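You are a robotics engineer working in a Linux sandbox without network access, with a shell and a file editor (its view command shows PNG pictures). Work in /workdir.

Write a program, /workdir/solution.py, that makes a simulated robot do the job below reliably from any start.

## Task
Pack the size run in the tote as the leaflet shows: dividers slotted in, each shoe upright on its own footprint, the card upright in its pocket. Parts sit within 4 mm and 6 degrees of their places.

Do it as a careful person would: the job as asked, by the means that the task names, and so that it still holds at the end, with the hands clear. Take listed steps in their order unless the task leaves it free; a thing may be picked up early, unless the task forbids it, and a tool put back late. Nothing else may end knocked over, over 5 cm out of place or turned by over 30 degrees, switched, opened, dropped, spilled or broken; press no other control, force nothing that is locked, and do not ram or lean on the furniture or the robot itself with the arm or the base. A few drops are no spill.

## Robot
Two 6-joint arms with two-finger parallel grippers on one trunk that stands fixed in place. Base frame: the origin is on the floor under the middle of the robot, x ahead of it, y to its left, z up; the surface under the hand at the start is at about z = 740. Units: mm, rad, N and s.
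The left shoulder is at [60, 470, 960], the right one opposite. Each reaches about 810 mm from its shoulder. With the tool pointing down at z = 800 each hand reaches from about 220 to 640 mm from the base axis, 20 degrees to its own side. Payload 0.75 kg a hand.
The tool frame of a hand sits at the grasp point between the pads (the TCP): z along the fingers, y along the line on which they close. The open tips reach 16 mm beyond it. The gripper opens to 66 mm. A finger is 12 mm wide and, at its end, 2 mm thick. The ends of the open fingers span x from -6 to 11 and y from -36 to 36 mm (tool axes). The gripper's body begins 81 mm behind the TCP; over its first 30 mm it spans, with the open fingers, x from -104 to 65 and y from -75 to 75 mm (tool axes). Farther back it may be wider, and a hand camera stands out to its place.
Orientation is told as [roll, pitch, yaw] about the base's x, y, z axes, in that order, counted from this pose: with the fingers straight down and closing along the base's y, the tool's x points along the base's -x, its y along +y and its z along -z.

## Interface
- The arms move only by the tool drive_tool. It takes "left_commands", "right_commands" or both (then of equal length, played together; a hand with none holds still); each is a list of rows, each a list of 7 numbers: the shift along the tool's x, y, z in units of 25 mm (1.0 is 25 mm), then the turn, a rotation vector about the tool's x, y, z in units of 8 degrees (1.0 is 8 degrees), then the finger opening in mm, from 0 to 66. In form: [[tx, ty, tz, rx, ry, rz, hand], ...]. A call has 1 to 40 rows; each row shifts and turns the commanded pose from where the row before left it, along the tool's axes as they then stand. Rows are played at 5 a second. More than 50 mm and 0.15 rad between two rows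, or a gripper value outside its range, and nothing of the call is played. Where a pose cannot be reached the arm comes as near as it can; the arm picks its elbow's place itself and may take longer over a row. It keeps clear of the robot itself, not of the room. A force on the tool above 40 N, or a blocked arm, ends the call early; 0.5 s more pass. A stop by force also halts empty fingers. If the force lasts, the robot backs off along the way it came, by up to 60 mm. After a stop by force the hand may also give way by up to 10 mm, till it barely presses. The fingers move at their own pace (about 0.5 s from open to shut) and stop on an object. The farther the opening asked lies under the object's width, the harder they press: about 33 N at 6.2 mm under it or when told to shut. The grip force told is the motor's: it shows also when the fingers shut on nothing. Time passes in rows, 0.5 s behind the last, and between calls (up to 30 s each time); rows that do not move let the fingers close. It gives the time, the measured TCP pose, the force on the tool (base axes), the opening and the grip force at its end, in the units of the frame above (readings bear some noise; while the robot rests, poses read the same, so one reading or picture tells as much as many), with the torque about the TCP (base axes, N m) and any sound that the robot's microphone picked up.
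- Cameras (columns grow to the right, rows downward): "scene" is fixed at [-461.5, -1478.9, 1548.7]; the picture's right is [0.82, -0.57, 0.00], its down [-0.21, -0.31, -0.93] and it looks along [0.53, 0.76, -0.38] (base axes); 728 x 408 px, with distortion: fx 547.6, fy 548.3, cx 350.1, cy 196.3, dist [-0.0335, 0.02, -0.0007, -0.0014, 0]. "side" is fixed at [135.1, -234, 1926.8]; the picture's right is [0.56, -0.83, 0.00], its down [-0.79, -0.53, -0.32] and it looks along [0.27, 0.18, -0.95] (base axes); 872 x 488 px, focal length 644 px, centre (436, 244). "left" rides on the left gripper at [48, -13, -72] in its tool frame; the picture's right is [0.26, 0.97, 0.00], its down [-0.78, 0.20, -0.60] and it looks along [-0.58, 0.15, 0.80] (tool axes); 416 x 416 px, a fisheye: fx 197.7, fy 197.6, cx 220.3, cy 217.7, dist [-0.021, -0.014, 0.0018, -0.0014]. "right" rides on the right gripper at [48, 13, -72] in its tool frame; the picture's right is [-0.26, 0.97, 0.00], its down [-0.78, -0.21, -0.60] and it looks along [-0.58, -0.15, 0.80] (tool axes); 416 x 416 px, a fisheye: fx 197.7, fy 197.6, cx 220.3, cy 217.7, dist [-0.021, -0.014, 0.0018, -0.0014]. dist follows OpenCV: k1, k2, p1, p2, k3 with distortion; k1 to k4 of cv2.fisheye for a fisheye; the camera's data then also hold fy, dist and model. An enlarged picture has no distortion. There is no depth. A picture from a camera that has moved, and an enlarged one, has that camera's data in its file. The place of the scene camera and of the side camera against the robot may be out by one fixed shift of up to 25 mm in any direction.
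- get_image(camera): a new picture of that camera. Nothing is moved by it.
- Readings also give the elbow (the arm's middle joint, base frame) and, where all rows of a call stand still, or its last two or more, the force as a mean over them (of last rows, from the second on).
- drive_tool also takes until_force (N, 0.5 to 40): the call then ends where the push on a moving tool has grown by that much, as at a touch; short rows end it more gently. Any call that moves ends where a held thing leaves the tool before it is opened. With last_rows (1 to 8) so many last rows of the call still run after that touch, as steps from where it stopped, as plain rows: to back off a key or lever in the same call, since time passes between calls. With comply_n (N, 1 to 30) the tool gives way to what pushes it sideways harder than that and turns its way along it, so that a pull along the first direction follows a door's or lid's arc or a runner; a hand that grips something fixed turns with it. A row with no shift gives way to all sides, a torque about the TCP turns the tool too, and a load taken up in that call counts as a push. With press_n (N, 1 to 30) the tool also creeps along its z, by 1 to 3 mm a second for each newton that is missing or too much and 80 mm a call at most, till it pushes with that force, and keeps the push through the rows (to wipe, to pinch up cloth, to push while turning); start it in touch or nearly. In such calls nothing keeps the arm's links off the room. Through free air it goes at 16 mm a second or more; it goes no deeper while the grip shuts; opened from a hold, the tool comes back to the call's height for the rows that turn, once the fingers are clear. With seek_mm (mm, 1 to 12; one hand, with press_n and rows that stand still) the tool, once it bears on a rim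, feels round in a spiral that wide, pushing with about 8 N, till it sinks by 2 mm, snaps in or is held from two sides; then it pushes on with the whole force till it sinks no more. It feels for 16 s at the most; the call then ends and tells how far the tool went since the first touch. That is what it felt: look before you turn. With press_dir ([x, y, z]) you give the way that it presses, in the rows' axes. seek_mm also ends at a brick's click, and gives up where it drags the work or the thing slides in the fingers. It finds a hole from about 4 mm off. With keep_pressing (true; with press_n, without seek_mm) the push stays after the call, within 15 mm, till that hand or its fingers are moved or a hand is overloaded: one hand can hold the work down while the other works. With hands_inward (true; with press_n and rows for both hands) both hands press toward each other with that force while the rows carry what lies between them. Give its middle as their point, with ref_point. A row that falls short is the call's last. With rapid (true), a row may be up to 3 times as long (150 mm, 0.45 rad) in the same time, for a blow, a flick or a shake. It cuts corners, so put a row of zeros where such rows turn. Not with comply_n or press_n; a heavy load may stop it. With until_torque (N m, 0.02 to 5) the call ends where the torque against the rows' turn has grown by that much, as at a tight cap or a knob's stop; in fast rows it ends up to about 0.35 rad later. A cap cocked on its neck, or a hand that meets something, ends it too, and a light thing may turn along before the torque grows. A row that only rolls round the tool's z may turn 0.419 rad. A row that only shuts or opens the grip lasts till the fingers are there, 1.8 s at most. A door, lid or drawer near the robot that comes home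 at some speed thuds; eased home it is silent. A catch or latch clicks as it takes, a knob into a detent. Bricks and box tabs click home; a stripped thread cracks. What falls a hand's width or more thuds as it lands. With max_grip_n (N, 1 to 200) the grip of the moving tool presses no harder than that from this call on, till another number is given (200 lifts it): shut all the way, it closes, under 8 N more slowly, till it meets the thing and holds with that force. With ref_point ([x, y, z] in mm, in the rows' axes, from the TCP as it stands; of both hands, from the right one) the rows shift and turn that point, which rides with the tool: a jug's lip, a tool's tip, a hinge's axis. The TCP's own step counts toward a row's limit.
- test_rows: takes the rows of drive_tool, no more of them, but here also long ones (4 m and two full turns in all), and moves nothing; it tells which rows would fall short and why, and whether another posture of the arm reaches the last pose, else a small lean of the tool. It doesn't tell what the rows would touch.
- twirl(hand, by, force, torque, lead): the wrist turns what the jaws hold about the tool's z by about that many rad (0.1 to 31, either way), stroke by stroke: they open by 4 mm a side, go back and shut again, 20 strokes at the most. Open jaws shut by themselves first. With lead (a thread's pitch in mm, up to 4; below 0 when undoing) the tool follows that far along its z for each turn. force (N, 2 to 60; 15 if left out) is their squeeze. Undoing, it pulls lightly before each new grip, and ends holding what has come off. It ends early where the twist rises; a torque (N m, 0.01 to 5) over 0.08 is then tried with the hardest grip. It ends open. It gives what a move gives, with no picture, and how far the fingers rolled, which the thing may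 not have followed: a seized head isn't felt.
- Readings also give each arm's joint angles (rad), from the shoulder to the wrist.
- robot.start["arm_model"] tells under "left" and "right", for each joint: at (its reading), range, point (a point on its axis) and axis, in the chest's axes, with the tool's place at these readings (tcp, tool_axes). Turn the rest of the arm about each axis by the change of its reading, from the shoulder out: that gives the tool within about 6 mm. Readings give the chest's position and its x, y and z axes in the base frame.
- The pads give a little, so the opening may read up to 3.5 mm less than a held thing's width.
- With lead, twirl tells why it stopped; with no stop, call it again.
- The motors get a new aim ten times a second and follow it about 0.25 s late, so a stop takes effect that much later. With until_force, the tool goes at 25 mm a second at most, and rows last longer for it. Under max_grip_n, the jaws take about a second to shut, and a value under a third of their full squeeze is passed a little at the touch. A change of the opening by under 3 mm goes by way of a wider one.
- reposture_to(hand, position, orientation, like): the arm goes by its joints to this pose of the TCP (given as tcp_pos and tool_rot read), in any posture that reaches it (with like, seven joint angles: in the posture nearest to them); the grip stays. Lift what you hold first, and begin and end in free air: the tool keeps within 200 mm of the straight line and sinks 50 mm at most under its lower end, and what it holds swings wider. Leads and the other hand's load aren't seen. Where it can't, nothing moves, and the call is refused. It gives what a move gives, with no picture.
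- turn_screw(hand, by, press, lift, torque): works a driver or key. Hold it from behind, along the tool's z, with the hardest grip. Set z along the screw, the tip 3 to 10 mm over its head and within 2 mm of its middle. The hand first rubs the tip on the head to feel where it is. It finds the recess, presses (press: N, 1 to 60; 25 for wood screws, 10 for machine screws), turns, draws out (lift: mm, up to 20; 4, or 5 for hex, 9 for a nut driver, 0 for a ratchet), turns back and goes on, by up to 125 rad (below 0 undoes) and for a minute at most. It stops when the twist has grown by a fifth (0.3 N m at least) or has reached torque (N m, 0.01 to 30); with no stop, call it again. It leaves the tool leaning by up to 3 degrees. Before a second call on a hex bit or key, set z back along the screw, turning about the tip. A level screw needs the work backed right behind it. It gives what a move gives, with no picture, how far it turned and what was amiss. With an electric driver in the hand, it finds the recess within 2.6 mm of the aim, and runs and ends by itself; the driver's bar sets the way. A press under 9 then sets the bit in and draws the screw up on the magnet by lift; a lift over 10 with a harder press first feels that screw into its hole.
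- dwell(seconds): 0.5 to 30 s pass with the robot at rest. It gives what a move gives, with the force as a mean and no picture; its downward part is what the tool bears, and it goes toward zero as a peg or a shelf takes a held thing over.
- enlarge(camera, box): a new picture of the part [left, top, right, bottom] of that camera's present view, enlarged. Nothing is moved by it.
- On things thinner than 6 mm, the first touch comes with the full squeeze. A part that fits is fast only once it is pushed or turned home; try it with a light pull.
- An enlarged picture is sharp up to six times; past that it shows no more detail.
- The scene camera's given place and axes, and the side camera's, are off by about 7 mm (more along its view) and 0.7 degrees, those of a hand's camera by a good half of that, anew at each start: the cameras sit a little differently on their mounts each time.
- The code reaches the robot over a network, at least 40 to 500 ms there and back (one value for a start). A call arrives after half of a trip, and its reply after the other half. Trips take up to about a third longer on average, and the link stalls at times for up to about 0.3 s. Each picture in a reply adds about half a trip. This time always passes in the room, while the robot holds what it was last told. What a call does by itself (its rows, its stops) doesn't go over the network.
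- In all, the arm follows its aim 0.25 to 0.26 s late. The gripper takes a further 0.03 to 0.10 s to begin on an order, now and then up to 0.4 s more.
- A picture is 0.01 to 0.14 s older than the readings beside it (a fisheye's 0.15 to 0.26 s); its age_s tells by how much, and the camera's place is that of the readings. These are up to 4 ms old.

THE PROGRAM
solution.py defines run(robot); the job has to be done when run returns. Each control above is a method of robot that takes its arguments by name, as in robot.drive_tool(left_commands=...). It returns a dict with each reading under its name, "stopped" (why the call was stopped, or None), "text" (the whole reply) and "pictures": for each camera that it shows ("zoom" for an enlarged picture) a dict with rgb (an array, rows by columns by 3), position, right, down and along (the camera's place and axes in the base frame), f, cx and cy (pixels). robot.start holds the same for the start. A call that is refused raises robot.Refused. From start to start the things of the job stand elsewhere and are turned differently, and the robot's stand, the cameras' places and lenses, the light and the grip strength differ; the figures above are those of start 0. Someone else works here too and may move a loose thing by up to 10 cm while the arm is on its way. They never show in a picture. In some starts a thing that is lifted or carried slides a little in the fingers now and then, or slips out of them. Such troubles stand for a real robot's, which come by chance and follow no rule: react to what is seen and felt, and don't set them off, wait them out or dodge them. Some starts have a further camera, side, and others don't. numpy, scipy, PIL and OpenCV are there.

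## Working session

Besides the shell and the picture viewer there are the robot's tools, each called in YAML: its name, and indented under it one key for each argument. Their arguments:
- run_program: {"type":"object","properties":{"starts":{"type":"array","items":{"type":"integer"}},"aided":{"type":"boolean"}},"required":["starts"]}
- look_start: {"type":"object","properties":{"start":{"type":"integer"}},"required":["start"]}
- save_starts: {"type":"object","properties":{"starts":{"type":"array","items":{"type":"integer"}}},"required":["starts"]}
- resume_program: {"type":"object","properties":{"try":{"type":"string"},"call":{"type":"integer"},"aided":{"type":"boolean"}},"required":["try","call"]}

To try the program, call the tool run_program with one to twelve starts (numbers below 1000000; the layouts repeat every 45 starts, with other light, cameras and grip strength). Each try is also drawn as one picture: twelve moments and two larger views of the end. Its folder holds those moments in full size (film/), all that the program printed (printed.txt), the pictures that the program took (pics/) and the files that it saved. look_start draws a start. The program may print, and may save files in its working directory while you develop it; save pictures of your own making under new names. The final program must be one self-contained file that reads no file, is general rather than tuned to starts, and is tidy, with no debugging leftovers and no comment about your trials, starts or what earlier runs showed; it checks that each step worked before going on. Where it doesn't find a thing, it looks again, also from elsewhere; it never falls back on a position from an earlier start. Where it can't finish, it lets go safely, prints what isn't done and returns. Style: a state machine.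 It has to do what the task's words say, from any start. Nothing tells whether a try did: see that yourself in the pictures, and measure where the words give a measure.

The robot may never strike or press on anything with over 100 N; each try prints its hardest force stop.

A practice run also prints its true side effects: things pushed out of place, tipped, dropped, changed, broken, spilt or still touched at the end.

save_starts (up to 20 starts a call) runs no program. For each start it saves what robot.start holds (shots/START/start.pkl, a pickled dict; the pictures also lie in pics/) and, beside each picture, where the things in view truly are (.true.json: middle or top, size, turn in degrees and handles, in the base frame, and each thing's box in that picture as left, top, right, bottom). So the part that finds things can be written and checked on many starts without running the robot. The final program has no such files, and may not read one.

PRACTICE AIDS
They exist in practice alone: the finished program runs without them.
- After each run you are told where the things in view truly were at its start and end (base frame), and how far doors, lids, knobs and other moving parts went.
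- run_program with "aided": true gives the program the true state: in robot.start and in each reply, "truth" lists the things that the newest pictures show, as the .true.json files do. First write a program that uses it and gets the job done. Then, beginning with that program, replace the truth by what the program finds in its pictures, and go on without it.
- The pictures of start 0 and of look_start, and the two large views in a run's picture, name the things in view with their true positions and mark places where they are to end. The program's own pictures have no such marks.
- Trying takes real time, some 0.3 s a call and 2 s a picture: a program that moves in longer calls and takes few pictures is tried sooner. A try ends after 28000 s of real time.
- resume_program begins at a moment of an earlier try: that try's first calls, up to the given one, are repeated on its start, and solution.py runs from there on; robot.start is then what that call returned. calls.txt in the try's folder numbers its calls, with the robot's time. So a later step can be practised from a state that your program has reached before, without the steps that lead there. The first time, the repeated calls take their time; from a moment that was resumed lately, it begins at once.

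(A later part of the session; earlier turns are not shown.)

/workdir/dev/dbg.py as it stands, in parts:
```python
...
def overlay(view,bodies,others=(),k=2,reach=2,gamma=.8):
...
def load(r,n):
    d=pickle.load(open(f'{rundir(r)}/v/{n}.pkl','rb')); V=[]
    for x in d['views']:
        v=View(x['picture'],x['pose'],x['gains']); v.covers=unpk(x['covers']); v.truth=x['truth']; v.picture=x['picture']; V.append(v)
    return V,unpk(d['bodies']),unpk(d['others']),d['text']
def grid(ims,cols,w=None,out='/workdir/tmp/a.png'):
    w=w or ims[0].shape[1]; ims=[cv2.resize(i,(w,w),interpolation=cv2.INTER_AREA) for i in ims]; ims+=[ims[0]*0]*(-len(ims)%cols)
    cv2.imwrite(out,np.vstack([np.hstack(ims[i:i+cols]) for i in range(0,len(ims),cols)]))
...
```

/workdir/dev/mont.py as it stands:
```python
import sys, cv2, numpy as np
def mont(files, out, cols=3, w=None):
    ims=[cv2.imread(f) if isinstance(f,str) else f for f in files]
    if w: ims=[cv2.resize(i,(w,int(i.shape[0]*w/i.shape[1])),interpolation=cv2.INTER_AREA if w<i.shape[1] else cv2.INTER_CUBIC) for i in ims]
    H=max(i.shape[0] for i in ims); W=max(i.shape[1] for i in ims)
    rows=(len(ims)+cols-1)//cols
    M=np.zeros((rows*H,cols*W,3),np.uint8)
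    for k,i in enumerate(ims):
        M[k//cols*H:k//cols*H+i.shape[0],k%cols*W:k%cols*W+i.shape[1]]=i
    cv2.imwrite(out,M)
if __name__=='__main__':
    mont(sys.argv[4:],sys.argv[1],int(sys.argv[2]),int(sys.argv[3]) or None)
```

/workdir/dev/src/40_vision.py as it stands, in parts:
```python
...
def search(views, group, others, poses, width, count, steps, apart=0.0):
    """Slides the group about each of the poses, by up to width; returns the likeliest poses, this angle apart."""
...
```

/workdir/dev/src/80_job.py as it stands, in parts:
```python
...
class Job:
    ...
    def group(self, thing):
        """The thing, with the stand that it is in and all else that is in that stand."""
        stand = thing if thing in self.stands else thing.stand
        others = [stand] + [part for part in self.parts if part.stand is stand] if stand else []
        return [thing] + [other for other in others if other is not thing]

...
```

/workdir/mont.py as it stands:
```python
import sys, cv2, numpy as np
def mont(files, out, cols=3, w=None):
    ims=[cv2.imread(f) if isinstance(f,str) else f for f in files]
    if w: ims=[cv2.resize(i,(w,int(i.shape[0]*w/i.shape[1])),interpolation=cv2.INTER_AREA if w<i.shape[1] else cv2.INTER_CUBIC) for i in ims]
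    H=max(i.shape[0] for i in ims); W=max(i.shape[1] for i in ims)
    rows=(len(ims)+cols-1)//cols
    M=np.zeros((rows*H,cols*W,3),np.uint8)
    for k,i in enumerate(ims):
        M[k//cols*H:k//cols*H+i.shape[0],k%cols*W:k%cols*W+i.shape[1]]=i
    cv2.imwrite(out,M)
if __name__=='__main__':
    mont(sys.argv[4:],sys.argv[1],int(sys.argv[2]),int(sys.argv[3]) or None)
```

run_program:
  starts: [0,1,2,3,5,7,11,13]
  aided: true

```text
start 0: the program ran to its end; ended at 1050 s after 741 calls; force stops 0; side effects: none; picture: runs/022_start0/film.png
truly, at the start (base frame, mm): brown divider middle [550.0, 161.0, 776.0], turned -1.0 degrees; brown divider middle [551.0, 197.0, 776.0], turned -1.0 degrees; brown divider middle [551.0, 233.0, 776.0], turned -1.0 degrees; white divider middle [552.0, 269.0, 776.0], turned -1.0 degrees; pink shoe middle [430.0, -501.0, 771.0], turned -35.0 degrees; pink shoe middle [640.0, -279.0, 771.0], turned -97.0 degrees; yellow shoe middle [399.0, 451.0, 773.0], turned 15.0 degrees; yellow shoe middle [608.0, -471.0, 773.0], turned -95.0 degrees; green shoe middle [419.0, -276.0, 775.0], turned -86.0 degrees; green shoe middle [517.0, -376.0, 775.0], turned 84.0 degrees; red shoe middle [600.0, -579.0, 778.0], turned -98.0 degrees; red shoe middle [581.0, 424.0, 777.0], turned 162.0 degrees; size run card middle [310.0, 217.0, 776.0], turned -100.0 degrees; grooved tote middle [491.0, -50.0, 776.0], turned -90.0 degrees; shoe strap middle [426.0, -275.0, 793.0], turned to -0.0 degrees (shut 0.0, open 110.0); shoe strap middle [397.0, 459.0, 790.0], turned to -0.0 degrees (shut 0.0, open 110.0)
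truly, at the end (base frame, mm): brown divider middle [494.0, -129.0, 774.0], turned 180.0 degrees; brown divider middle [494.0, -48.0, 774.0], turned 0.0 degrees; brown divider middle [495.0, 33.0, 774.0], turned 0.0 degrees; white divider middle [494.0, -49.0, 774.0], turned -90.0 degrees; pink shoe middle [430.0, -501.0, 771.0], turned -35.0 degrees; pink shoe middle [640.0, -279.0, 771.0], turned -97.0 degrees; yellow shoe middle [399.0, 451.0, 773.0], turned 15.0 degrees; yellow shoe middle [608.0, -471.0, 773.0], turned -95.0 degrees; green shoe middle [585.0, 540.0, 775.0], turned -90.0 degrees; green shoe middle [517.0, -376.0, 775.0], turned 84.0 degrees; red shoe middle [600.0, -579.0, 778.0], turned -98.0 degrees; red shoe middle [581.0, 424.0, 777.0], turned 162.0 degrees; size run card middle [310.0, 217.0, 776.0], turned -100.0 degrees; shoe strap middle [593.0, 540.0, 793.0], turned to -0.0 degrees (shut 0.0, open 110.0); shoe strap middle [578.0, 416.0, 796.0], turned to -0.0 degrees (shut 0.0, open 110.0); shoe strap middle [397.0, 459.0, 790.0], turned to -0.0 degrees (shut 0.0, open 110.0)
truly, parts that move: shoe strap turns from 0 (shut) to 110 (open) degrees: -0 at the start, -0 to -0 on the way, -0 at the end; shoe strap turns from 0 (shut) to 110 (open) degrees: -0 at the start, -0 to -0 on the way, -0 at the end; shoe strap turns from 0 (shut) to 110 (open) degrees: -0 at the start, -0 to -0 on the way, -0 at the end; shoe strap turns from 0 (shut) to 110 (open) degrees: -0 at the start, -0 to -0 on the way, -0 at the end; shoe strap turns from 0 (shut) to 110 (open) degrees: -0 at the start, -0 to -0 on the way, -0 at the end; shoe strap turns from 0 (shut) to 110 (open) degrees: -0 at the start, -0 to -0 on the way, -0 at the end; shoe strap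 turns from 0 (shut) to 110 (open) degrees: -0 at the start, -0 to -0 on the way, -0 at the end; shoe strap turns from 0 (shut) to 110 (open) degrees: -0 at the start, -0 to -0 on the way, -0 at the end
pick: the left green shoe is not where it was
pick: the left green shoe is not where it was
carry: the right arm finds no free way
carry: the right arm finds no free way
carry: the right arm finds no free way
carry: the right arm finds no free way
carry: the right arm finds no free way
carry: the right arm finds no free way
pick: the left arm was stopped: stopped in row 9 (left hand): the held thing left the tool; the commanded pose is now the measured one
carry: the right arm finds no free way
carry: the right arm finds no free way
carry: the right arm finds no free way
carry: the right arm finds no free way
carry: the right arm finds no free way
Not packed: left pink shoe, right pink shoe, left yellow shoe, right yellow shoe, left green shoe, right green shoe, left red shoe, right red shoe, card

start 1: the program ran to its end; ended at 927 s after 704 calls; force stops 0; side effects: none; picture: runs/022_start1/film.png
truly, at the start (base frame, mm): brown divider middle [544.0, 220.0, 776.0], turned -2.0 degrees; brown divider middle [545.0, 256.0, 776.0], turned -2.0 degrees; brown divider middle [546.0, 292.0, 776.0], turned -2.0 degrees; white divider middle [548.0, 328.0, 776.0], turned -2.0 degrees; pink shoe middle [329.0, -325.0, 771.0], turned -81.0 degrees; pink shoe middle [571.0, -221.0, 771.0], turned -86.0 degrees; yellow shoe middle [320.0, 483.0, 773.0], turned 55.0 degrees; yellow shoe middle [566.0, -492.0, 773.0], turned -37.0 degrees; green shoe middle [330.0, -219.0, 775.0], turned -85.0 degrees; green shoe middle [549.0, -317.0,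 775.0], turned 90.0 degrees; red shoe middle [371.0, -500.0, 778.0], turned 93.0 degrees; red shoe middle [543.0, 457.0, 777.0], turned -4.0 degrees; size run card middle [298.0, 292.0, 776.0], turned -82.0 degrees; shoe strap middle [363.0, -501.0, 796.0], turned to -0.0 degrees (shut 0.0, open 110.0); shoe strap middle [570.0, -486.0, 790.0], turned to -0.0 degrees (shut 0.0, open 110.0); shoe strap middle [544.0, 465.0, 796.0], turned to -0.0 degrees (shut 0.0, open 110.0)
truly, at the end (base frame, mm): brown divider middle [445.0, -81.0, 774.0], turned 0.0 degrees; brown divider middle [445.0, 0.0, 774.0], turned 0.0 degrees; brown divider middle [445.0, 81.0, 774.0], turned 0.0 degrees; white divider middle [444.0, 0.0, 774.0], turned -90.0 degrees; pink shoe middle [329.0, -325.0, 771.0], turned -81.0 degrees; pink shoe middle [571.0, -221.0, 771.0], turned -86.0 degrees; yellow shoe middle [320.0, 483.0, 773.0], turned 55.0 degrees; yellow shoe middle [566.0, -492.0, 773.0], turned -37.0 degrees; green shoe middle [534.0, 594.0, 775.0], turned -90.0 degrees; green shoe middle [549.0, -317.0, 775.0], turned 90.0 degrees; red shoe middle [371.0, -500.0, 778.0], turned 93.0 degrees; red shoe middle [543.0, 457.0, 777.0], turned -4.0 degrees; size run card middle [298.0, 292.0, 776.0], turned -82.0 degrees; shoe strap middle [542.0, 594.0, 793.0], turned to -0.0 degrees (shut 0.0, open 110.0); shoe strap middle [544.0, 465.0, 796.0], turned to -0.0 degrees (shut 0.0, open 110.0); shoe strap middle [363.0, -501.0, 796.0], turned to -0.0 degrees (shut 0.0, open 110.0)
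truly, parts that move: shoe strap turns from 0 (shut) to 110 (open) degrees: -0 at the start, -0 to -0 on the way, -0 at the end; shoe strap turns from 0 (shut) to 110 (open) degrees: -0 at the start, -0 to -0 on the way, -0 at the end; shoe strap turns from 0 (shut) to 110 (open) degrees: -0 at the start, -0 to -0 on the way, -0 at the end; shoe strap turns from 0 (shut) to 110 (open) degrees: -0 at the start, -0 to -0 on the way, -0 at the end; shoe strap turns from 0 (shut) to 110 (open) degrees: -0 at the start, -0 to -0 on the way, -0 at the end; shoe strap turns from 0 (shut) to 110 (open) degrees: -0 at the start, -0 to -0 on the way, -0 at the end; shoe strap turns from 0 (shut) to 110 (open) degrees: -0 at the start, -0 to -0 on the way, -0 at the end; shoe strap turns from 0 (shut) to 110 (open) degrees: -0 at the start, -0 to -0 on the way, -0 at the end
pick: the left green shoe is not where it was
carry: the right arm finds no free way
carry: the right arm finds no free way
carry: the right arm finds no free way
carry: the right arm finds no free way
carry: the right arm finds no free way
carry: the right arm finds no free way
carry: the right arm finds no free way
carry: the right arm finds no free way
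carry: the right arm finds no free way
carry: the right arm finds no free way
carry: the right arm finds no free way
carry: the right arm finds no free way
carry: the right arm finds no free way
carry: the right arm finds no free way
Not packed: left pink shoe, right pink shoe, left yellow shoe, right yellow shoe, left green shoe, right green shoe, left red shoe, right red shoe, card

start 2: the program ran to its end; ended at 1084 s after 733 calls; force stops 0; side effects: none; picture: runs/022_start2/film.png
truly, at the start (base frame, mm): brown divider middle [581.0, 133.0, 776.0], turned 0.0 degrees; brown divider middle [581.0, 169.0, 776.0], turned 0.0 degrees; brown divider middle [581.0, 205.0, 776.0], turned 0.0 degrees; white divider middle [581.0, 241.0, 776.0], turned 0.0 degrees; pink shoe middle [306.0, -430.0, 771.0], turned -82.0 degrees; pink shoe middle [548.0, -319.0, 771.0], turned -87.0 degrees; yellow shoe middle [362.0, 332.0, 773.0], turned -47.0 degrees; yellow shoe middle [525.0, -627.0, 773.0], turned -158.0 degrees; green shoe middle [333.0, -322.0, 775.0], turned -87.0 degrees; green shoe middle [547.0, -415.0, 775.0], turned 88.0 degrees; red shoe middle [363.0, -576.0, 778.0], turned -19.0 degrees; red shoe middle [609.0, 437.0, 777.0], turned -155.0 degrees; size run card middle [349.0, 160.0, 776.0], turned -105.0 degrees; grooved tote middle [441.0, -100.0, 776.0], turned -90.0 degrees; shoe strap middle [367.0, 337.0, 790.0], turned to -0.0 degrees (shut 0.0, open 110.0); shoe strap middle [341.0, -321.0, 793.0], turned to -0.0 degrees (shut 0.0, open 110.0)
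truly, at the end (base frame, mm): brown divider middle [445.0, -183.0, 774.0], turned -180.0 degrees; brown divider middle [445.0, -102.0, 774.0], turned -180.0 degrees; brown divider middle [445.0, -20.0, 774.0], turned 0.0 degrees; white divider middle [444.0, -102.0, 774.0], turned -90.0 degrees; pink shoe middle [358.0, 20.0, 775.0], turned -90.0 degrees; pink shoe middle [356.0, -62.0, 775.0], turned -90.0 degrees; yellow shoe middle [359.0, -143.0, 777.0], turned -90.0 degrees; yellow shoe middle [358.0, -223.0, 777.0], turned -90.0 degrees; green shoe middle [531.0, 18.0, 779.0], turned -90.0 degrees; green shoe middle [556.0, -415.0, 775.0], turned 90.0 degrees; red shoe middle [363.0, -576.0, 778.0], turned -19.0 degrees; red shoe middle [609.0, 437.0, 777.0], turned -155.0 degrees; size run card middle [349.0, 160.0, 776.0], turned -105.0 degrees; shoe strap middle [548.0, -415.0, 793.0], turned to -0.0 degrees (shut 0.0, open 110.0); shoe strap middle [365.0, -568.0, 796.0], turned to -0.0 degrees (shut 0.0, open 110.0); shoe strap middle [366.0, -223.0, 794.0], turned to -0.0 degrees (shut 0.0, open 110.0)
truly, parts that move: shoe strap turns from 0 (shut) to 110 (open) degrees: -0 at the start, -0 to -0 on the way, -0 at the end; shoe strap turns from 0 (shut) to 110 (open) degrees: -0 at the start, -0 to -0 on the way, -0 at the end; shoe strap turns from 0 (shut) to 110 (open) degrees: -0 at the start, -0 to -0 on the way, -0 at the end; shoe strap turns from 0 (shut) to 110 (open) degrees: -0 at the start, -0 to -0 on the way, -0 at the end; shoe strap turns from 0 (shut) to 110 (open) degrees: -0 at the start, -0 to -0 on the way, -0 at the end; shoe strap turns from 0 (shut) to 110 (open) degrees: -0 at the start, -0 to -0 on the way, -0 at the end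; shoe strap turns from 0 (shut) to 110 (open) degrees: -0 at the start, -0 to -0 on the way, -0 at the end; shoe strap turns from 0 (shut) to 110 (open) degrees: -0 at the start, -0 to -0 on the way, -0 at the end
pick: the right arm was stopped: stopped in row 9 (right hand): the held thing left the tool; the commanded pose is now the measured one
pick: the right arm finds no free way
pick: the right arm finds no free way
pick: the right arm finds no free way
pick: the right arm finds no free way
pick: the right arm finds no free way
pick: the right arm finds no free way
pick: the right arm finds no free way
pick: the right arm finds no free way
pick: the right arm finds no free way
pick: the right arm finds no free way
pick: the right arm finds no free way
Not packed: right green shoe, left red shoe, right red shoe, card

start 3: the program ran to its end; ended at 1895 s after 1171 calls; force stops 0; side effects: none; picture: runs/022_start3/film.png
truly, at the start (base frame, mm): brown divider middle [569.0, 266.0, 776.0], turned 2.0 degrees; brown divider middle [568.0, 302.0, 776.0], turned 2.0 degrees; brown divider middle [567.0, 338.0, 776.0], turned 2.0 degrees; white divider middle [566.0, 374.0, 776.0], turned 2.0 degrees; pink shoe middle [369.0, -285.0, 771.0], turned -100.0 degrees; pink shoe middle [582.0, -173.0, 771.0], turned -85.0 degrees; yellow shoe middle [507.0, 519.0, 773.0], turned 4.0 degrees; yellow shoe middle [607.0, -426.0, 773.0], turned -66.0 degrees; green shoe middle [371.0, -186.0, 775.0], turned -92.0 degrees; green shoe middle [561.0, -270.0, 775.0], turned 95.0 degrees; red shoe middle [426.0, -485.0, 778.0], turned -133.0 degrees; red shoe middle [658.0, 532.0, 777.0], turned 66.0 degrees; size run card middle [344.0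, 329.0, 776.0], turned -103.0 degrees; shoe strap middle [379.0, -186.0, 793.0], turned to -0.0 degrees (shut 0.0, open 110.0); grooved tote middle [492.0, 50.0, 776.0], turned -90.0 degrees; shoe strap middle [376.0, -286.0, 786.0], turned to -0.0 degrees (shut 0.0, open 110.0)
truly, at the end (base frame, mm): brown divider middle [494.0, -29.0, 774.0], turned 0.0 degrees; brown divider middle [496.0, 53.0, 774.0], turned 0.0 degrees; brown divider middle [496.0, 133.0, 774.0], turned 0.0 degrees; white divider middle [496.0, 52.0, 774.0], turned -90.0 degrees; pink shoe middle [409.0, 175.0, 775.0], turned -91.0 degrees; pink shoe middle [409.0, 93.0, 775.0], turned -90.0 degrees; yellow shoe middle [407.0, 14.0, 777.0], turned -91.0 degrees; yellow shoe middle [407.0, -69.0, 777.0], turned -90.0 degrees; green shoe middle [582.0, 173.0, 779.0], turned -91.0 degrees; green shoe middle [581.0, 92.0, 779.0], turned -91.0 degrees; red shoe middle [575.0, -74.0, 800.0], turned -125.0 degrees; red shoe middle [658.0, 532.0, 777.0], turned 66.0 degrees; size run card middle [344.0, 329.0, 776.0], turned -103.0 degrees; shoe strap middle [651.0, 535.0, 796.0], turned to -0.0 degrees (shut 0.0, open 110.0); divider stand middle [568.0, 320.0, 752.0], turned -88.0 degrees; calculator middle [850.0, 550.0, 750.0], turned -78.0 degrees
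truly, parts that move: shoe strap turns from 0 (shut) to 110 (open) degrees: -0 at the start, -0 to -0 on the way, -0 at the end; shoe strap turns from 0 (shut) to 110 (open) degrees: -0 at the start, -0 to -0 on the way, -0 at the end; shoe strap turns from 0 (shut) to 110 (open) degrees: -0 at the start, -0 to -0 on the way, -0 at the end; shoe strap turns from 0 (shut) to 110 (open) degrees: -0 at the start, -0 to -0 on the way, -0 at the end; shoe strap turns from 0 (shut) to 110 (open) degrees: -0 at the start, -0 to -0 on the way, -0 at the end; shoe strap turns from 0 (shut) to 110 (open) degrees: -0 at the start, -0 to -0 on the way, -0 at the end; shoe strap turns from 0 (shut) to 110 (open) degrees: -0 at the start, -0 to -0 on the way, -0 at the end; shoe strap turns from 0 (shut) to 110 (open) degrees: -0 at the start, -0 to -0 on the way, -0 at the end
insert: the left hand meets something on its way down
insert: the left hand meets something on its way down
pick: the left arm was stopped: stopped in row 9 (left hand): the held thing left the tool; the commanded pose is now the measured one
pick: the right yellow shoe is not where it was
carry: the right arm was stopped: stopped in row 20 (right hand): the held thing left the tool; the commanded pose is now the measured one
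survey: the left red shoe is not to be found
survey: the left red shoe is not to be found
survey: the left red shoe is not to be found
Not packed: left red shoe, right red shoe, card

start 5: the program ran to its end; ended at 1175 s after 880 calls; force stops 0; side effects: none; picture: runs/022_start5/film.png
truly, at the start (base frame, mm): brown divider middle [538.0, 195.0, 776.0], turned -7.0 degrees; brown divider middle [543.0, 231.0, 776.0], turned -7.0 degrees; brown divider middle [548.0, 267.0, 776.0], turned -7.0 degrees; white divider middle [552.0, 302.0, 776.0], turned -7.0 degrees; pink shoe middle [305.0, -421.0, 771.0], turned -147.0 degrees; pink shoe middle [544.0, -290.0, 771.0], turned 95.0 degrees; yellow shoe middle [329.0, 426.0, 773.0], turned -86.0 degrees; yellow shoe middle [561.0, -535.0, 773.0], turned 49.0 degrees; green shoe middle [338.0, -285.0, 775.0], turned -91.0 degrees; green shoe middle [481.0, -408.0, 775.0], turned 83.0 degrees; red shoe middle [354.0, -576.0, 778.0], turned -81.0 degrees; red shoe middle [593.0, 459.0, 777.0], turned -15.0 degrees; size run card middle [320.0, 260.0, 776.0], turned -104.0 degrees; grooved tote middle [441.0, -50.0, 776.0], turned -90.0 degrees; shoe strap middle [337.0, 427.0, 790.0], turned to -0.0 degrees (shut 0.0, open 110.0); shoe strap middle [595.0, 467.0, 796.0], turned to -0.0 degrees (shut 0.0, open 110.0)
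truly, at the end (base frame, mm): brown divider middle [444.0, -132.0, 774.0], turned -180.0 degrees; brown divider middle [444.0, -51.0, 774.0], turned 0.0 degrees; brown divider middle [445.0, 30.0, 774.0], turned 0.0 degrees; white divider middle [444.0, -51.0, 774.0], turned -90.0 degrees; pink shoe middle [305.0, -421.0, 771.0], turned -147.0 degrees; pink shoe middle [544.0, -290.0, 771.0], turned 95.0 degrees; yellow shoe middle [329.0, 426.0, 773.0], turned -86.0 degrees; yellow shoe middle [561.0, -535.0, 773.0], turned 49.0 degrees; green shoe middle [442.0, 528.0, 775.0], turned 120.0 degrees; green shoe middle [481.0, -408.0, 775.0], turned 83.0 degrees; red shoe middle [354.0, -576.0, 778.0], turned -81.0 degrees; red shoe middle [593.0, 459.0, 777.0], turned -15.0 degrees; size run card middle [320.0, 260.0, 776.0], turned -104.0 degrees; shoe strap middle [435.0, 524.0, 793.0], turned to -0.0 degrees (shut 0.0, open 110.0); shoe strap middle [595.0, 467.0, 796.0], turned to -0.0 degrees (shut 0.0, open 110.0); shoe strap middle [337.0, 427.0, 790.0], turned to -0.0 degrees (shut 0.0, open 110.0)
truly, parts that move: shoe strap turns from 0 (shut) to 110 (open) degrees: -0 at the start, -0 to -0 on the way, -0 at the end; shoe strap turns from 0 (shut) to 110 (open) degrees: -0 at the start, -0 to -0 on the way, -0 at the end; shoe strap turns from 0 (shut) to 110 (open) degrees: -0 at the start, -0 to -0 on the way, -0 at the end; shoe strap turns from 0 (shut) to 110 (open) degrees: -0 at the start, -0 to -0 on the way, -0 at the end; shoe strap turns from 0 (shut) to 110 (open) degrees: -0 at the start, -0 to -0 on the way, -0 at the end; shoe strap turns from 0 (shut) to 110 (open) degrees: -0 at the start, -0 to -0 on the way, -0 at the end; shoe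 strap turns from 0 (shut) to 110 (open) degrees: -0 at the start, -0 to -0 on the way, -0 at the end; shoe strap turns from 0 (shut) to 110 (open) degrees: -0 at the start, -0 to -0 on the way, -0 at the end
carry: the right arm finds no free way
carry: the right arm finds no free way
carry: the right arm finds no free way
carry: the right arm finds no free way
carry: the right arm finds no free way
carry: the right arm finds no free way
carry: the right arm finds no free way
carry: the right arm finds no free way
put_back: the left hand meets something on its way down
put_back: the left hand meets something on its way down
put_back: the left hand meets something on its way down
carry: the right arm finds no free way
carry: the right arm finds no free way
carry: the right arm finds no free way
carry: the right arm finds no free way
carry: the right arm finds no free way
Not packed: left pink shoe, right pink shoe, left yellow shoe, right yellow shoe, left green shoe, right green shoe, left red shoe, right red shoe, card

start 7: the program ran to its end; ended at 1104 s after 770 calls; force stops 0; side effects: none; picture: runs/022_start7/film.png
truly, at the start (base frame, mm): brown divider middle [576.0, 149.0, 776.0], turned -7.0 degrees; brown divider middle [580.0, 185.0, 776.0], turned -7.0 degrees; brown divider middle [584.0, 220.0, 776.0], turned -7.0 degrees; white divider middle [588.0, 256.0, 776.0], turned -7.0 degrees; pink shoe middle [361.0, -428.0, 771.0], turned -83.0 degrees; pink shoe middle [577.0, -314.0, 771.0], turned -92.0 degrees; yellow shoe middle [444.0, 378.0, 773.0], turned -110.0 degrees; yellow shoe middle [576.0, -522.0, 773.0], turned -95.0 degrees; green shoe middle [376.0, -336.0, 775.0], turned -83.0 degrees; green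 shoe middle [585.0, -427.0, 775.0], turned -89.0 degrees; red shoe middle [393.0, -549.0, 778.0], turned 97.0 degrees; red shoe middle [653.0, 365.0, 777.0], turned 79.0 degrees; size run card middle [352.0, 135.0, 776.0], turned -122.0 degrees; grooved tote middle [491.0, -100.0, 776.0], turned -90.0 degrees; card stand middle [351.0, 136.0, 751.0], turned -122.0 degrees; shoe strap middle [452.0, 376.0, 790.0], turned to -0.0 degrees (shut 0.0, open 110.0)
truly, at the end (base frame, mm): brown divider middle [494.0, -180.0, 774.0], turned 180.0 degrees; brown divider middle [495.0, -99.0, 774.0], turned 180.0 degrees; brown divider middle [495.0, -18.0, 774.0], turned 0.0 degrees; white divider middle [495.0, -99.0, 774.0], turned -90.0 degrees; pink shoe middle [361.0, -428.0, 771.0], turned -83.0 degrees; pink shoe middle [577.0, -314.0, 771.0], turned -92.0 degrees; yellow shoe middle [488.0, -74.0, 837.0], turned -80.0 degrees; yellow shoe middle [576.0, -522.0, 773.0], turned -95.0 degrees; green shoe middle [376.0, -336.0, 775.0], turned -83.0 degrees; green shoe middle [585.0, -427.0, 775.0], turned -89.0 degrees; red shoe middle [393.0, -549.0, 778.0], turned 97.0 degrees; red shoe middle [582.0, 396.0, 777.0], turned -179.0 degrees; size run card middle [352.0, 135.0, 776.0], turned -122.0 degrees; shoe strap middle [582.0, 388.0, 796.0], turned to -0.0 degrees (shut 0.0, open 110.0); shoe strap middle [367.0, -426.0, 786.0], turned to -0.0 degrees (shut 0.0, open 110.0); divider stand middle [582.0, 203.0, 752.0], turned -97.0 degrees
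truly, parts that move: shoe strap turns from 0 (shut) to 110 (open) degrees: -0 at the start, -0 to -0 on the way, -0 at the end; shoe strap turns from 0 (shut) to 110 (open) degrees: -0 at the start, -0 to -0 on the way, -0 at the end; shoe strap turns from 0 (shut) to 110 (open) degrees: -0 at the start, -0 to -0 on the way, -0 at the end; shoe strap turns from 0 (shut) to 110 (open) degrees: -0 at the start, -0 to -0 on the way, -0 at the end; shoe strap turns from 0 (shut) to 110 (open) degrees: -0 at the start, -0 to -0 on the way, -0 at the end; shoe strap turns from 0 (shut) to 110 (open) degrees: -0 at the start, -0 to -0 on the way, -0 at the end; shoe strap turns from 0 (shut) to 110 (open) degrees: -0 at the start, -0 to -0 on the way, -0 at the end; shoe strap turns from 0 (shut) to 110 (open) degrees: -0 at the start, -0 to -0 on the way, -0 at the end
carry: the left arm finds no free way
carry: the left arm finds no free way
pick: the right arm was stopped: stopped in row 9 (right hand): the held thing left the tool; the commanded pose is now the measured one
carry: the left arm finds no free way
carry: the left arm finds no free way
carry: the left arm finds no free way
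carry: the left arm finds no free way
carry: the right arm was stopped: stopped in row 11 (right hand): the held thing left the tool; the commanded pose is now the measured one
carry: the right arm finds no free way
carry: the right arm finds no free way
carry: the right arm finds no free way
carry: the right arm finds no free way
carry: the right arm finds no free way
carry: the right arm finds no free way
carry: the right arm finds no free way
Not packed: left pink shoe, right pink shoe, left yellow shoe, right yellow shoe, left green shoe, right green shoe, left red shoe, right red shoe, card

start 11: the program ran to its end; ended at 1271 s after 883 calls; force stops 0; side effects: none; picture: runs/022_start11/film.png
truly, at the start (base frame, mm): brown divider middle [614.0, 173.0, 776.0], turned 1.0 degrees; brown divider middle [614.0, 209.0, 776.0], turned 1.0 degrees; brown divider middle [613.0, 245.0, 776.0], turned 1.0 degrees; white divider middle [612.0, 281.0, 776.0], turned 1.0 degrees; pink shoe middle [452.0, -389.0, 771.0], turned -76.0 degrees; pink shoe middle [657.0, -286.0, 771.0], turned -99.0 degrees; yellow shoe middle [479.0, 443.0, 773.0], turned -1.0 degrees; yellow shoe middle [652.0, -521.0, 773.0], turned 118.0 degrees; green shoe middle [443.0, -289.0, 775.0], turned -93.0 degrees; green shoe middle [635.0, -386.0, 775.0], turned 99.0 degrees; red shoe middle [455.0, -567.0, 778.0], turned 147.0 degrees; red shoe middle [631.0, 474.0, 777.0], turned 114.0 degrees; size run card middle [374.0, 203.0, 776.0], turned -102.0 degrees; card stand middle [372.0, 204.0, 751.0], turned -102.0 degrees; grooved tote middle [541.0, -50.0, 776.0], turned -90.0 degrees; shoe strap middle [451.0, -290.0, 793.0], turned to -0.0 degrees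 (shut 0.0, open 110.0)
truly, at the end (base frame, mm): brown divider middle [545.0, -130.0, 774.0], turned 180.0 degrees; brown divider middle [545.0, -49.0, 774.0], turned 0.0 degrees; brown divider middle [545.0, 31.0, 774.0], turned 0.0 degrees; white divider middle [546.0, -49.0, 774.0], turned -90.0 degrees; pink shoe middle [452.0, -389.0, 771.0], turned -76.0 degrees; pink shoe middle [657.0, -286.0, 771.0], turned -99.0 degrees; yellow shoe middle [470.0, -10.0, 777.0], turned -89.0 degrees; yellow shoe middle [652.0, -521.0, 773.0], turned 118.0 degrees; green shoe middle [443.0, -289.0, 775.0], turned -93.0 degrees; green shoe middle [635.0, -386.0, 775.0], turned 99.0 degrees; red shoe middle [455.0, -567.0, 778.0], turned 147.0 degrees; red shoe middle [631.0, 474.0, 777.0], turned 114.0 degrees; size run card middle [374.0, 203.0, 776.0], turned -102.0 degrees; shoe strap middle [458.0, -387.0, 786.0], turned to -0.0 degrees (shut 0.0, open 110.0); shoe strap middle [450.0, -574.0, 796.0], turned to -0.0 degrees (shut 0.0, open 110.0); shoe strap middle [451.0, -290.0, 793.0], turned to -0.0 degrees (shut 0.0, open 110.0)
truly, parts that move: shoe strap turns from 0 (shut) to 110 (open) degrees: -0 at the start, -0 to -0 on the way, -0 at the end; shoe strap turns from 0 (shut) to 110 (open) degrees: -0 at the start, -0 to -0 on the way, -0 at the end; shoe strap turns from 0 (shut) to 110 (open) degrees: -0 at the start, -0 to -0 on the way, -0 at the end; shoe strap turns from 0 (shut) to 110 (open) degrees: -0 at the start, -0 to -0 on the way, -0 at the end; shoe strap turns from 0 (shut) to 110 (open) degrees: -0 at the start, -0 to -0 on the way, -0 at the end; shoe strap turns from 0 (shut) to 110 (open) degrees: -0 at the start, -0 to -0 on the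 way, -0 at the end; shoe strap turns from 0 (shut) to 110 (open) degrees: -0 at the start, -0 to -0 on the way, -0 at the end; shoe strap turns from 0 (shut) to 110 (open) degrees: -0 at the start, -0 to -0 on the way, -0 at the end
carry: the left arm finds no free way
carry: the left arm finds no free way
carry: the left arm finds no free way
carry: the left arm finds no free way
carry: the left arm finds no free way
carry: the left arm finds no free way
put_back: the right hand meets something on its way down
put_back: the right hand meets something on its way down
put_back: the right hand meets something on its way down
put_back: the right hand meets something on its way down
put_back: the right hand meets something on its way down
put_back: the right hand meets something on its way down
carry: the left arm finds no free way
carry: the left arm finds no free way
put_back: the right hand meets something on its way down
put_back: the right hand meets something on its way down
put_back: the right hand meets something on its way down
put_back: the right hand meets something on its way down
put_back: the right hand meets something on its way down
put_back: the right hand meets something on its way down
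Not packed: left pink shoe, right pink shoe, left yellow shoe, right yellow shoe, left green shoe, right green shoe, left red shoe, right red shoe, card

start 13: the program ran to its end; ended at 2019 s after 1459 calls; force stops 0; side effects: none; picture: runs/022_start13/film.png
truly, at the start (base frame, mm): brown divider middle [470.0, 81.0, 776.0], turned -5.0 degrees; brown divider middle [473.0, 116.0, 776.0], turned -5.0 degrees; brown divider middle [476.0, 152.0, 776.0], turned -5.0 degrees; white divider middle [479.0, 188.0, 776.0], turned -5.0 degrees; pink shoe middle [326.0, -478.0, 771.0], turned -106.0 degrees; pink shoe middle [492.0, -367.0, 771.0], turned 94.0 degrees; yellow shoe middle [403.0, 323.0, 773.0], turned -31.0 degrees; yellow shoe middle [505.0, -585.0, 773.0], turned 85.0 degrees; green shoe middle [283.0, -373.0, 775.0], turned -99.0 degrees; green shoe middle [501.0, -472.0, 775.0], turned 81.0 degrees; red shoe middle [358.0, -685.0, 778.0], turned -98.0 degrees; red shoe middle [573.0, 349.0, 777.0], turned 16.0 degrees; size run card middle [231.0, 72.0, 776.0], turned -100.0 degrees; grooved tote middle [391.0, -150.0, 776.0], turned -90.0 degrees; shoe strap middle [407.0, 329.0, 790.0], turned to -0.0 degrees (shut 0.0, open 110.0); shoe strap middle [485.0, -368.0, 786.0], turned to -0.0 degrees (shut 0.0, open 110.0)
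truly, at the end (base frame, mm): brown divider middle [401.0, -241.0, 808.0], turned 0.0 degrees; brown divider middle [404.0, -156.0, 774.0], turned 178.0 degrees; brown divider middle [407.0, -76.0, 774.0], turned -2.0 degrees; white divider middle [404.0, -157.0, 817.0], turned -92.0 degrees; pink shoe middle [321.0, -30.0, 775.0], turned -92.0 degrees; pink shoe middle [320.0, -114.0, 775.0], turned -90.0 degrees; yellow shoe middle [317.0, -195.0, 777.0], turned -91.0 degrees; yellow shoe middle [316.0, -277.0, 777.0], turned -91.0 degrees; green shoe middle [495.0, -38.0, 779.0], turned -92.0 degrees; green shoe middle [492.0, -119.0, 779.0], turned -92.0 degrees; red shoe middle [489.0, -192.0, 781.0], turned -94.0 degrees; red shoe middle [488.0, -281.0, 781.0], turned -91.0 degrees; size run card middle [226.0, -149.0, 800.0], turned 88.0 degrees; shoe strap middle [324.0, -277.0, 794.0], turned to -0.0 degrees (shut 0.0, open 110.0); shoe strap middle [496.0, -282.0, 800.0], turned to -0.0 degrees (shut 0.0, open 110.0); shoe strap middle [324.0, -195.0, 794.0], turned to -0.0 degrees (shut 0.0, open 110.0)
truly, parts that move: shoe strap turns from 0 (shut) to 110 (open) degrees: -0 at the start, -0 to -0 on the way, -0 at the end; shoe strap turns from 0 (shut) to 110 (open) degrees: -0 at the start, -0 to -0 on the way, -0 at the end; shoe strap turns from 0 (shut) to 110 (open) degrees: -0 at the start, -0 to -0 on the way, -0 at the end; shoe strap turns from 0 (shut) to 110 (open) degrees: -0 at the start, -0 to -0 on the way, -0 at the end; shoe strap turns from 0 (shut) to 110 (open) degrees: -0 at the start, -0 to -0 on the way, -0 at the end; shoe strap turns from 0 (shut) to 110 (open) degrees: -0 at the start, -0 to -0 on the way, -0 at the end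; shoe strap turns from 0 (shut) to 110 (open) degrees: -0 at the start, -0 to -0 on the way, -0 at the end; shoe strap turns from 0 (shut) to 110 (open) degrees: -0 at the start, -0 to -0 on the way, -0 at the end
pick: the card is not where it was
pick: the card is not where it was
insert: the right hand meets something on its way down
insert: the right hand meets something on its way down
insert: the right hand meets something on its way down
insert: the right hand meets something on its way down
insert: the right hand meets something on its way down
insert: the right hand meets something on its way down
put_back: the right hand meets something on its way down
put_back: the right hand meets something on its way down
insert: the right hand meets something on its way down
insert: the right hand meets something on its way down
carry: the right divider is not to be seen in the hand
insert: the right divider is not to be seen in the hand
carry: the right arm finds no free way
carry: the right arm finds no free way
put_back: the right arm finds no free way
put_back: the right arm finds no free way
carry: the right arm finds no free way
carry: the right arm finds no free way
carry: the right arm finds no free way
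carry: the right arm finds no free way
carry: the right arm finds no free way
carry: the right arm finds no free way
Not packed: right divider, left divider, left red shoe
```

```bash
cd /workdir; awk '{print $1,$4,$9}' tmp/mem.txt | sed -n '1~8p' | tr '\n' ';'; echo; for s in 0 2 3 7; do echo "--- $s"; grep -B4 -A5 'TROUBLE.*held thing' runs/022_start$s/log.txt | grep -v 'review\|TROUBLE\|== rec\|== surv' | cut -c1-150; done; grep END runs/022*/log.txt
```

```text
19:59:26 322 0.30;20:07:26 1334 2.82;20:15:27 1218 2.68;20:23:27 679 0.61;20:31:27 436 0.08;
--- 0
575 834s     lower 9 stray 1.2 lag 0.0 [ 1.3 -2.   2.8] 54.0 
576 834s     lower 0 stray 0.6 lag -0.9 [ 0.9 -2.1  2.2] 54.0 
577 836s   gap 46.0 45.312 
578 838s    ! stopped in row 9 (left hand): the held thing left the tool; the commanded pose is now the measured one 
586 849s survey [v87]
--- 2
661 970s     lower 9 stray 0.2 lag 0.5 [1.3 0.3 2. ] 66.0 
662 971s     lower 0 stray 0.6 lag 0.2 [2.2 0.7 2.8] 66.0 
663 972s   gap 46.2 45.312 
664 974s    ! stopped in row 9 (right hand): the held thing left the tool; the commanded pose is now the measured one 
671 983s survey [v98]
671 983s find 2 [  88. -312.    0.] [(0.96, 0.8), (0.89, 0.76), (0.3, 0.22), (0.37, 0.24), (0.07, 0.07), (0.37, 0.32), (0.12, 0.08), (0.33, 0.3)] 112 
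--- 3
677 1041s     lower 8 stray 1.5 lag -0.5 [-1.   0.2  1.4] 65.4 
678 1042s     lower 0 stray 0.9 lag 0.2 [0.7 0.2 2.3] 65.4 
679 1044s   gap 43.0 42.624 
680 1047s    ! stopped in row 9 (left hand): the held thing left the tool; the commanded pose is now the measured one 
687 1059s survey [v96]
--
976 1540s     settle 0.4 1.6 [ 2.9  1.2 -4. ] 
977 1542s   gap 47.1 48.0 
978 1544s == carry left red shoe 
979 1549s    ! stopped in row 20 (right hand): the held thing left the tool; the commanded pose is now the measured one 
986 1560s survey [v134]
986 1560s find 3 [ 144. -120.    0.] [(0.21, 0.17), (0.14, 0.09), (0.17, 0.16), (0.12, 0.1), (0.15, 0.09), (0.14, 0.1), (0.0, 0.0), (0.3, 0.2)] 23 [ 1
986 1560s find 3 [  40. -144.    0.] [(0.29, 0.22), (0.27, 0.16), (0.24, 0.2), (0.1, 0.07), (0.06, 0.06), (0.12, 0.1), (0.11, 0.08), (0.25, 0.19)] 28 
--- 7
466 667s     lower 8 stray 0.6 lag 0.0 [1.2 2.  2.5] 51.1 
467 668s     lower 0 stray 0.9 lag 0.3 [2.3 1.7 2.9] 51.1 
468 669s   gap 42.2 42.624 
469 672s    ! stopped in row 9 (right hand): the held thing left the tool; the commanded pose is now the measured one 
477 683s survey [v76]
--
592 847s     settle 1.0 0.0 [ -8.1 -14.3   2.5] 
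593 849s   gap 43.5 42.624 
594 852s == carry left yellow shoe 
595 854s    ! stopped in row 11 (right hand): the held thing left the tool; the commanded pose is now the measured one 
602 865s survey [v86]
runs/022_start0/log.txt:741 1050s END real 929 sim 565 cpu 166 
runs/022_start1/log.txt:704 927s END real 853 sim 514 cpu 143 
runs/022_start11/log.txt:883 1271s END real 1037 sim 733 cpu 115 
runs/022_start13/log.txt:1459 2018s END real 1900 sim 1336 cpu 333 
runs/022_start2/log.txt:733 1084s END real 1008 sim 581 cpu 193 
runs/022_start3/log.txt:1171 1895s END real 1536 sim 1030 cpu 288 
runs/022_start5/log.txt:880 1175s END real 984 sim 659 cpu 144 
runs/022_start7/log.txt:770 1104s END real 984 sim 607 cpu 163 
```

```bash
cd /workdir && cat dev/tr.py; cat > dev/ev.py <<'EOF'
# truth before/after each slip-out
import sys,pickle,re,glob
def hist(d):
    f=open(d+'/truth.pkl','rb'); H=[]
    while True:
        try: H.append(pickle.load(f))
        except EOFError: return H
for d in sum([sorted(glob.glob('/workdir/runs/'+a)) for a in sys.argv[1:]],[]):
    L=open(d+'/log.txt').read().split('\n'); H=None; picks=0
    for l in L:
        m=re.search(r'== pick (.*) $',l)
        if m: name=m.group(1)
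        if re.search(r's   gap',l): picks+=1; t0=int(l.split()[1][:-1])
        if 'held thing left' in l and ' ! ' in l:
            c=int(l.split()[0]); print(d[-11:],'call',c,'pick no',picks,name,'after',int(l.split()[1][:-1])-t0,'s',re.search(r'row \d+',l).group(0))
            try: H=H or hist(d)
            except FileNotFoundError: continue
            key=' '.join(name.split()[-2:]) if 'shoe' in name else name.split()[-1]
            g=lambda h:[(t['centre'],t['yaw'],t['tilt']) for t in h[3] if t['name'].endswith(key)]
            b=[g(h) for h in H if h[0]<c and g(h)][-1]; seen=[]
            for h in H:
                if c<=h[0]<c+10:
                    for x in g(h):
                        if x not in seen and x not in b: seen.append(x)
            print('    before',b,'\n    after',seen)
    print(d[-11:],'picks',picks)
EOF
python3 dev/ev.py '022_*' | sed 's/\.0//g'
```

```text
import pickle,sys,numpy as np
# tr.py run name : where the truth had things of that name, whenever it changed
f=open(f'/workdir/runs/{sys.argv[1]}/truth.pkl','rb'); seen=[]
while True:
    try: c,t,n,T=pickle.load(f)
    except EOFError: break
    for x in T:
        if sys.argv[2] in x['name']:
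            k=np.r_[x['centre'],x['yaw'],x['tilt']]
            m=[s for s in seen if np.abs(s[0]-k).max()<2.5]
            if m: m[0][2]=c
            else: seen.append([k,c,c])
for k,a,b in seen: print(k,'calls',a,b)
/022_start0 call 578 pick no 10 left green shoe after 2 s row 9
    before [([411, -9, 779], -90, 0), ([517, -376, 775], 84, 0)] 
    after [([398, -10, 782], -89, 4)]
/022_start0 picks 13
/022_start1 picks 12
022_start11 picks 9
022_start13 picks 20
/022_start2 call 664 pick no 13 right green shoe after 2 s row 9
    before [([531, 18, 779], -90, 0), ([547, -415, 775], 88, 0)] 
    after [([556, -415, 775], 90, 0)]
/022_start2 picks 13
/022_start3 call 680 pick no 10 left yellow shoe after 3 s row 9
    before [([507, 519, 773], 4, 0), ([607, -426, 773], -66, 0)] 
    after [([518, 483, 773], 10, 0)]
/022_start3 call 979 pick no 17 left red shoe after 7 s row 20
    before [([429, -483, 865], -133, 0), ([658, 532, 777], 66, 0)] 
    after [([575, -74, 800], -125, 64)]
/022_start3 picks 17
/022_start5 picks 13
/022_start7 call 469 pick no 9 left yellow shoe after 3 s row 9
    before [([410, 26, 778], -90, 1), ([576, -522, 773], -95, 0)] 
    after [([396, 26, 777], -90, 0)]
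/022_start7 call 595 pick no 12 left yellow shoe after 5 s row 11
    before [([396, 33, 870], -90, 1), ([576, -522, 773], -95, 0)] 
    after [([488, -74, 837], -80, 0)]
/022_start7 picks 16
```

```bash
cd /workdir/dev && python3 - <<'EOF'
from dbg import *
ims=[]
for r,n in (('022_start3',134),('022_start7',86),('022_start3',96)):
    V=load(r,n)[0]
    ims+=[overlay(v,[],k=1)[:300,60:360] for v in V[:2]]
grid(ims,3,420)
EOF
```

```text
(no output)
```

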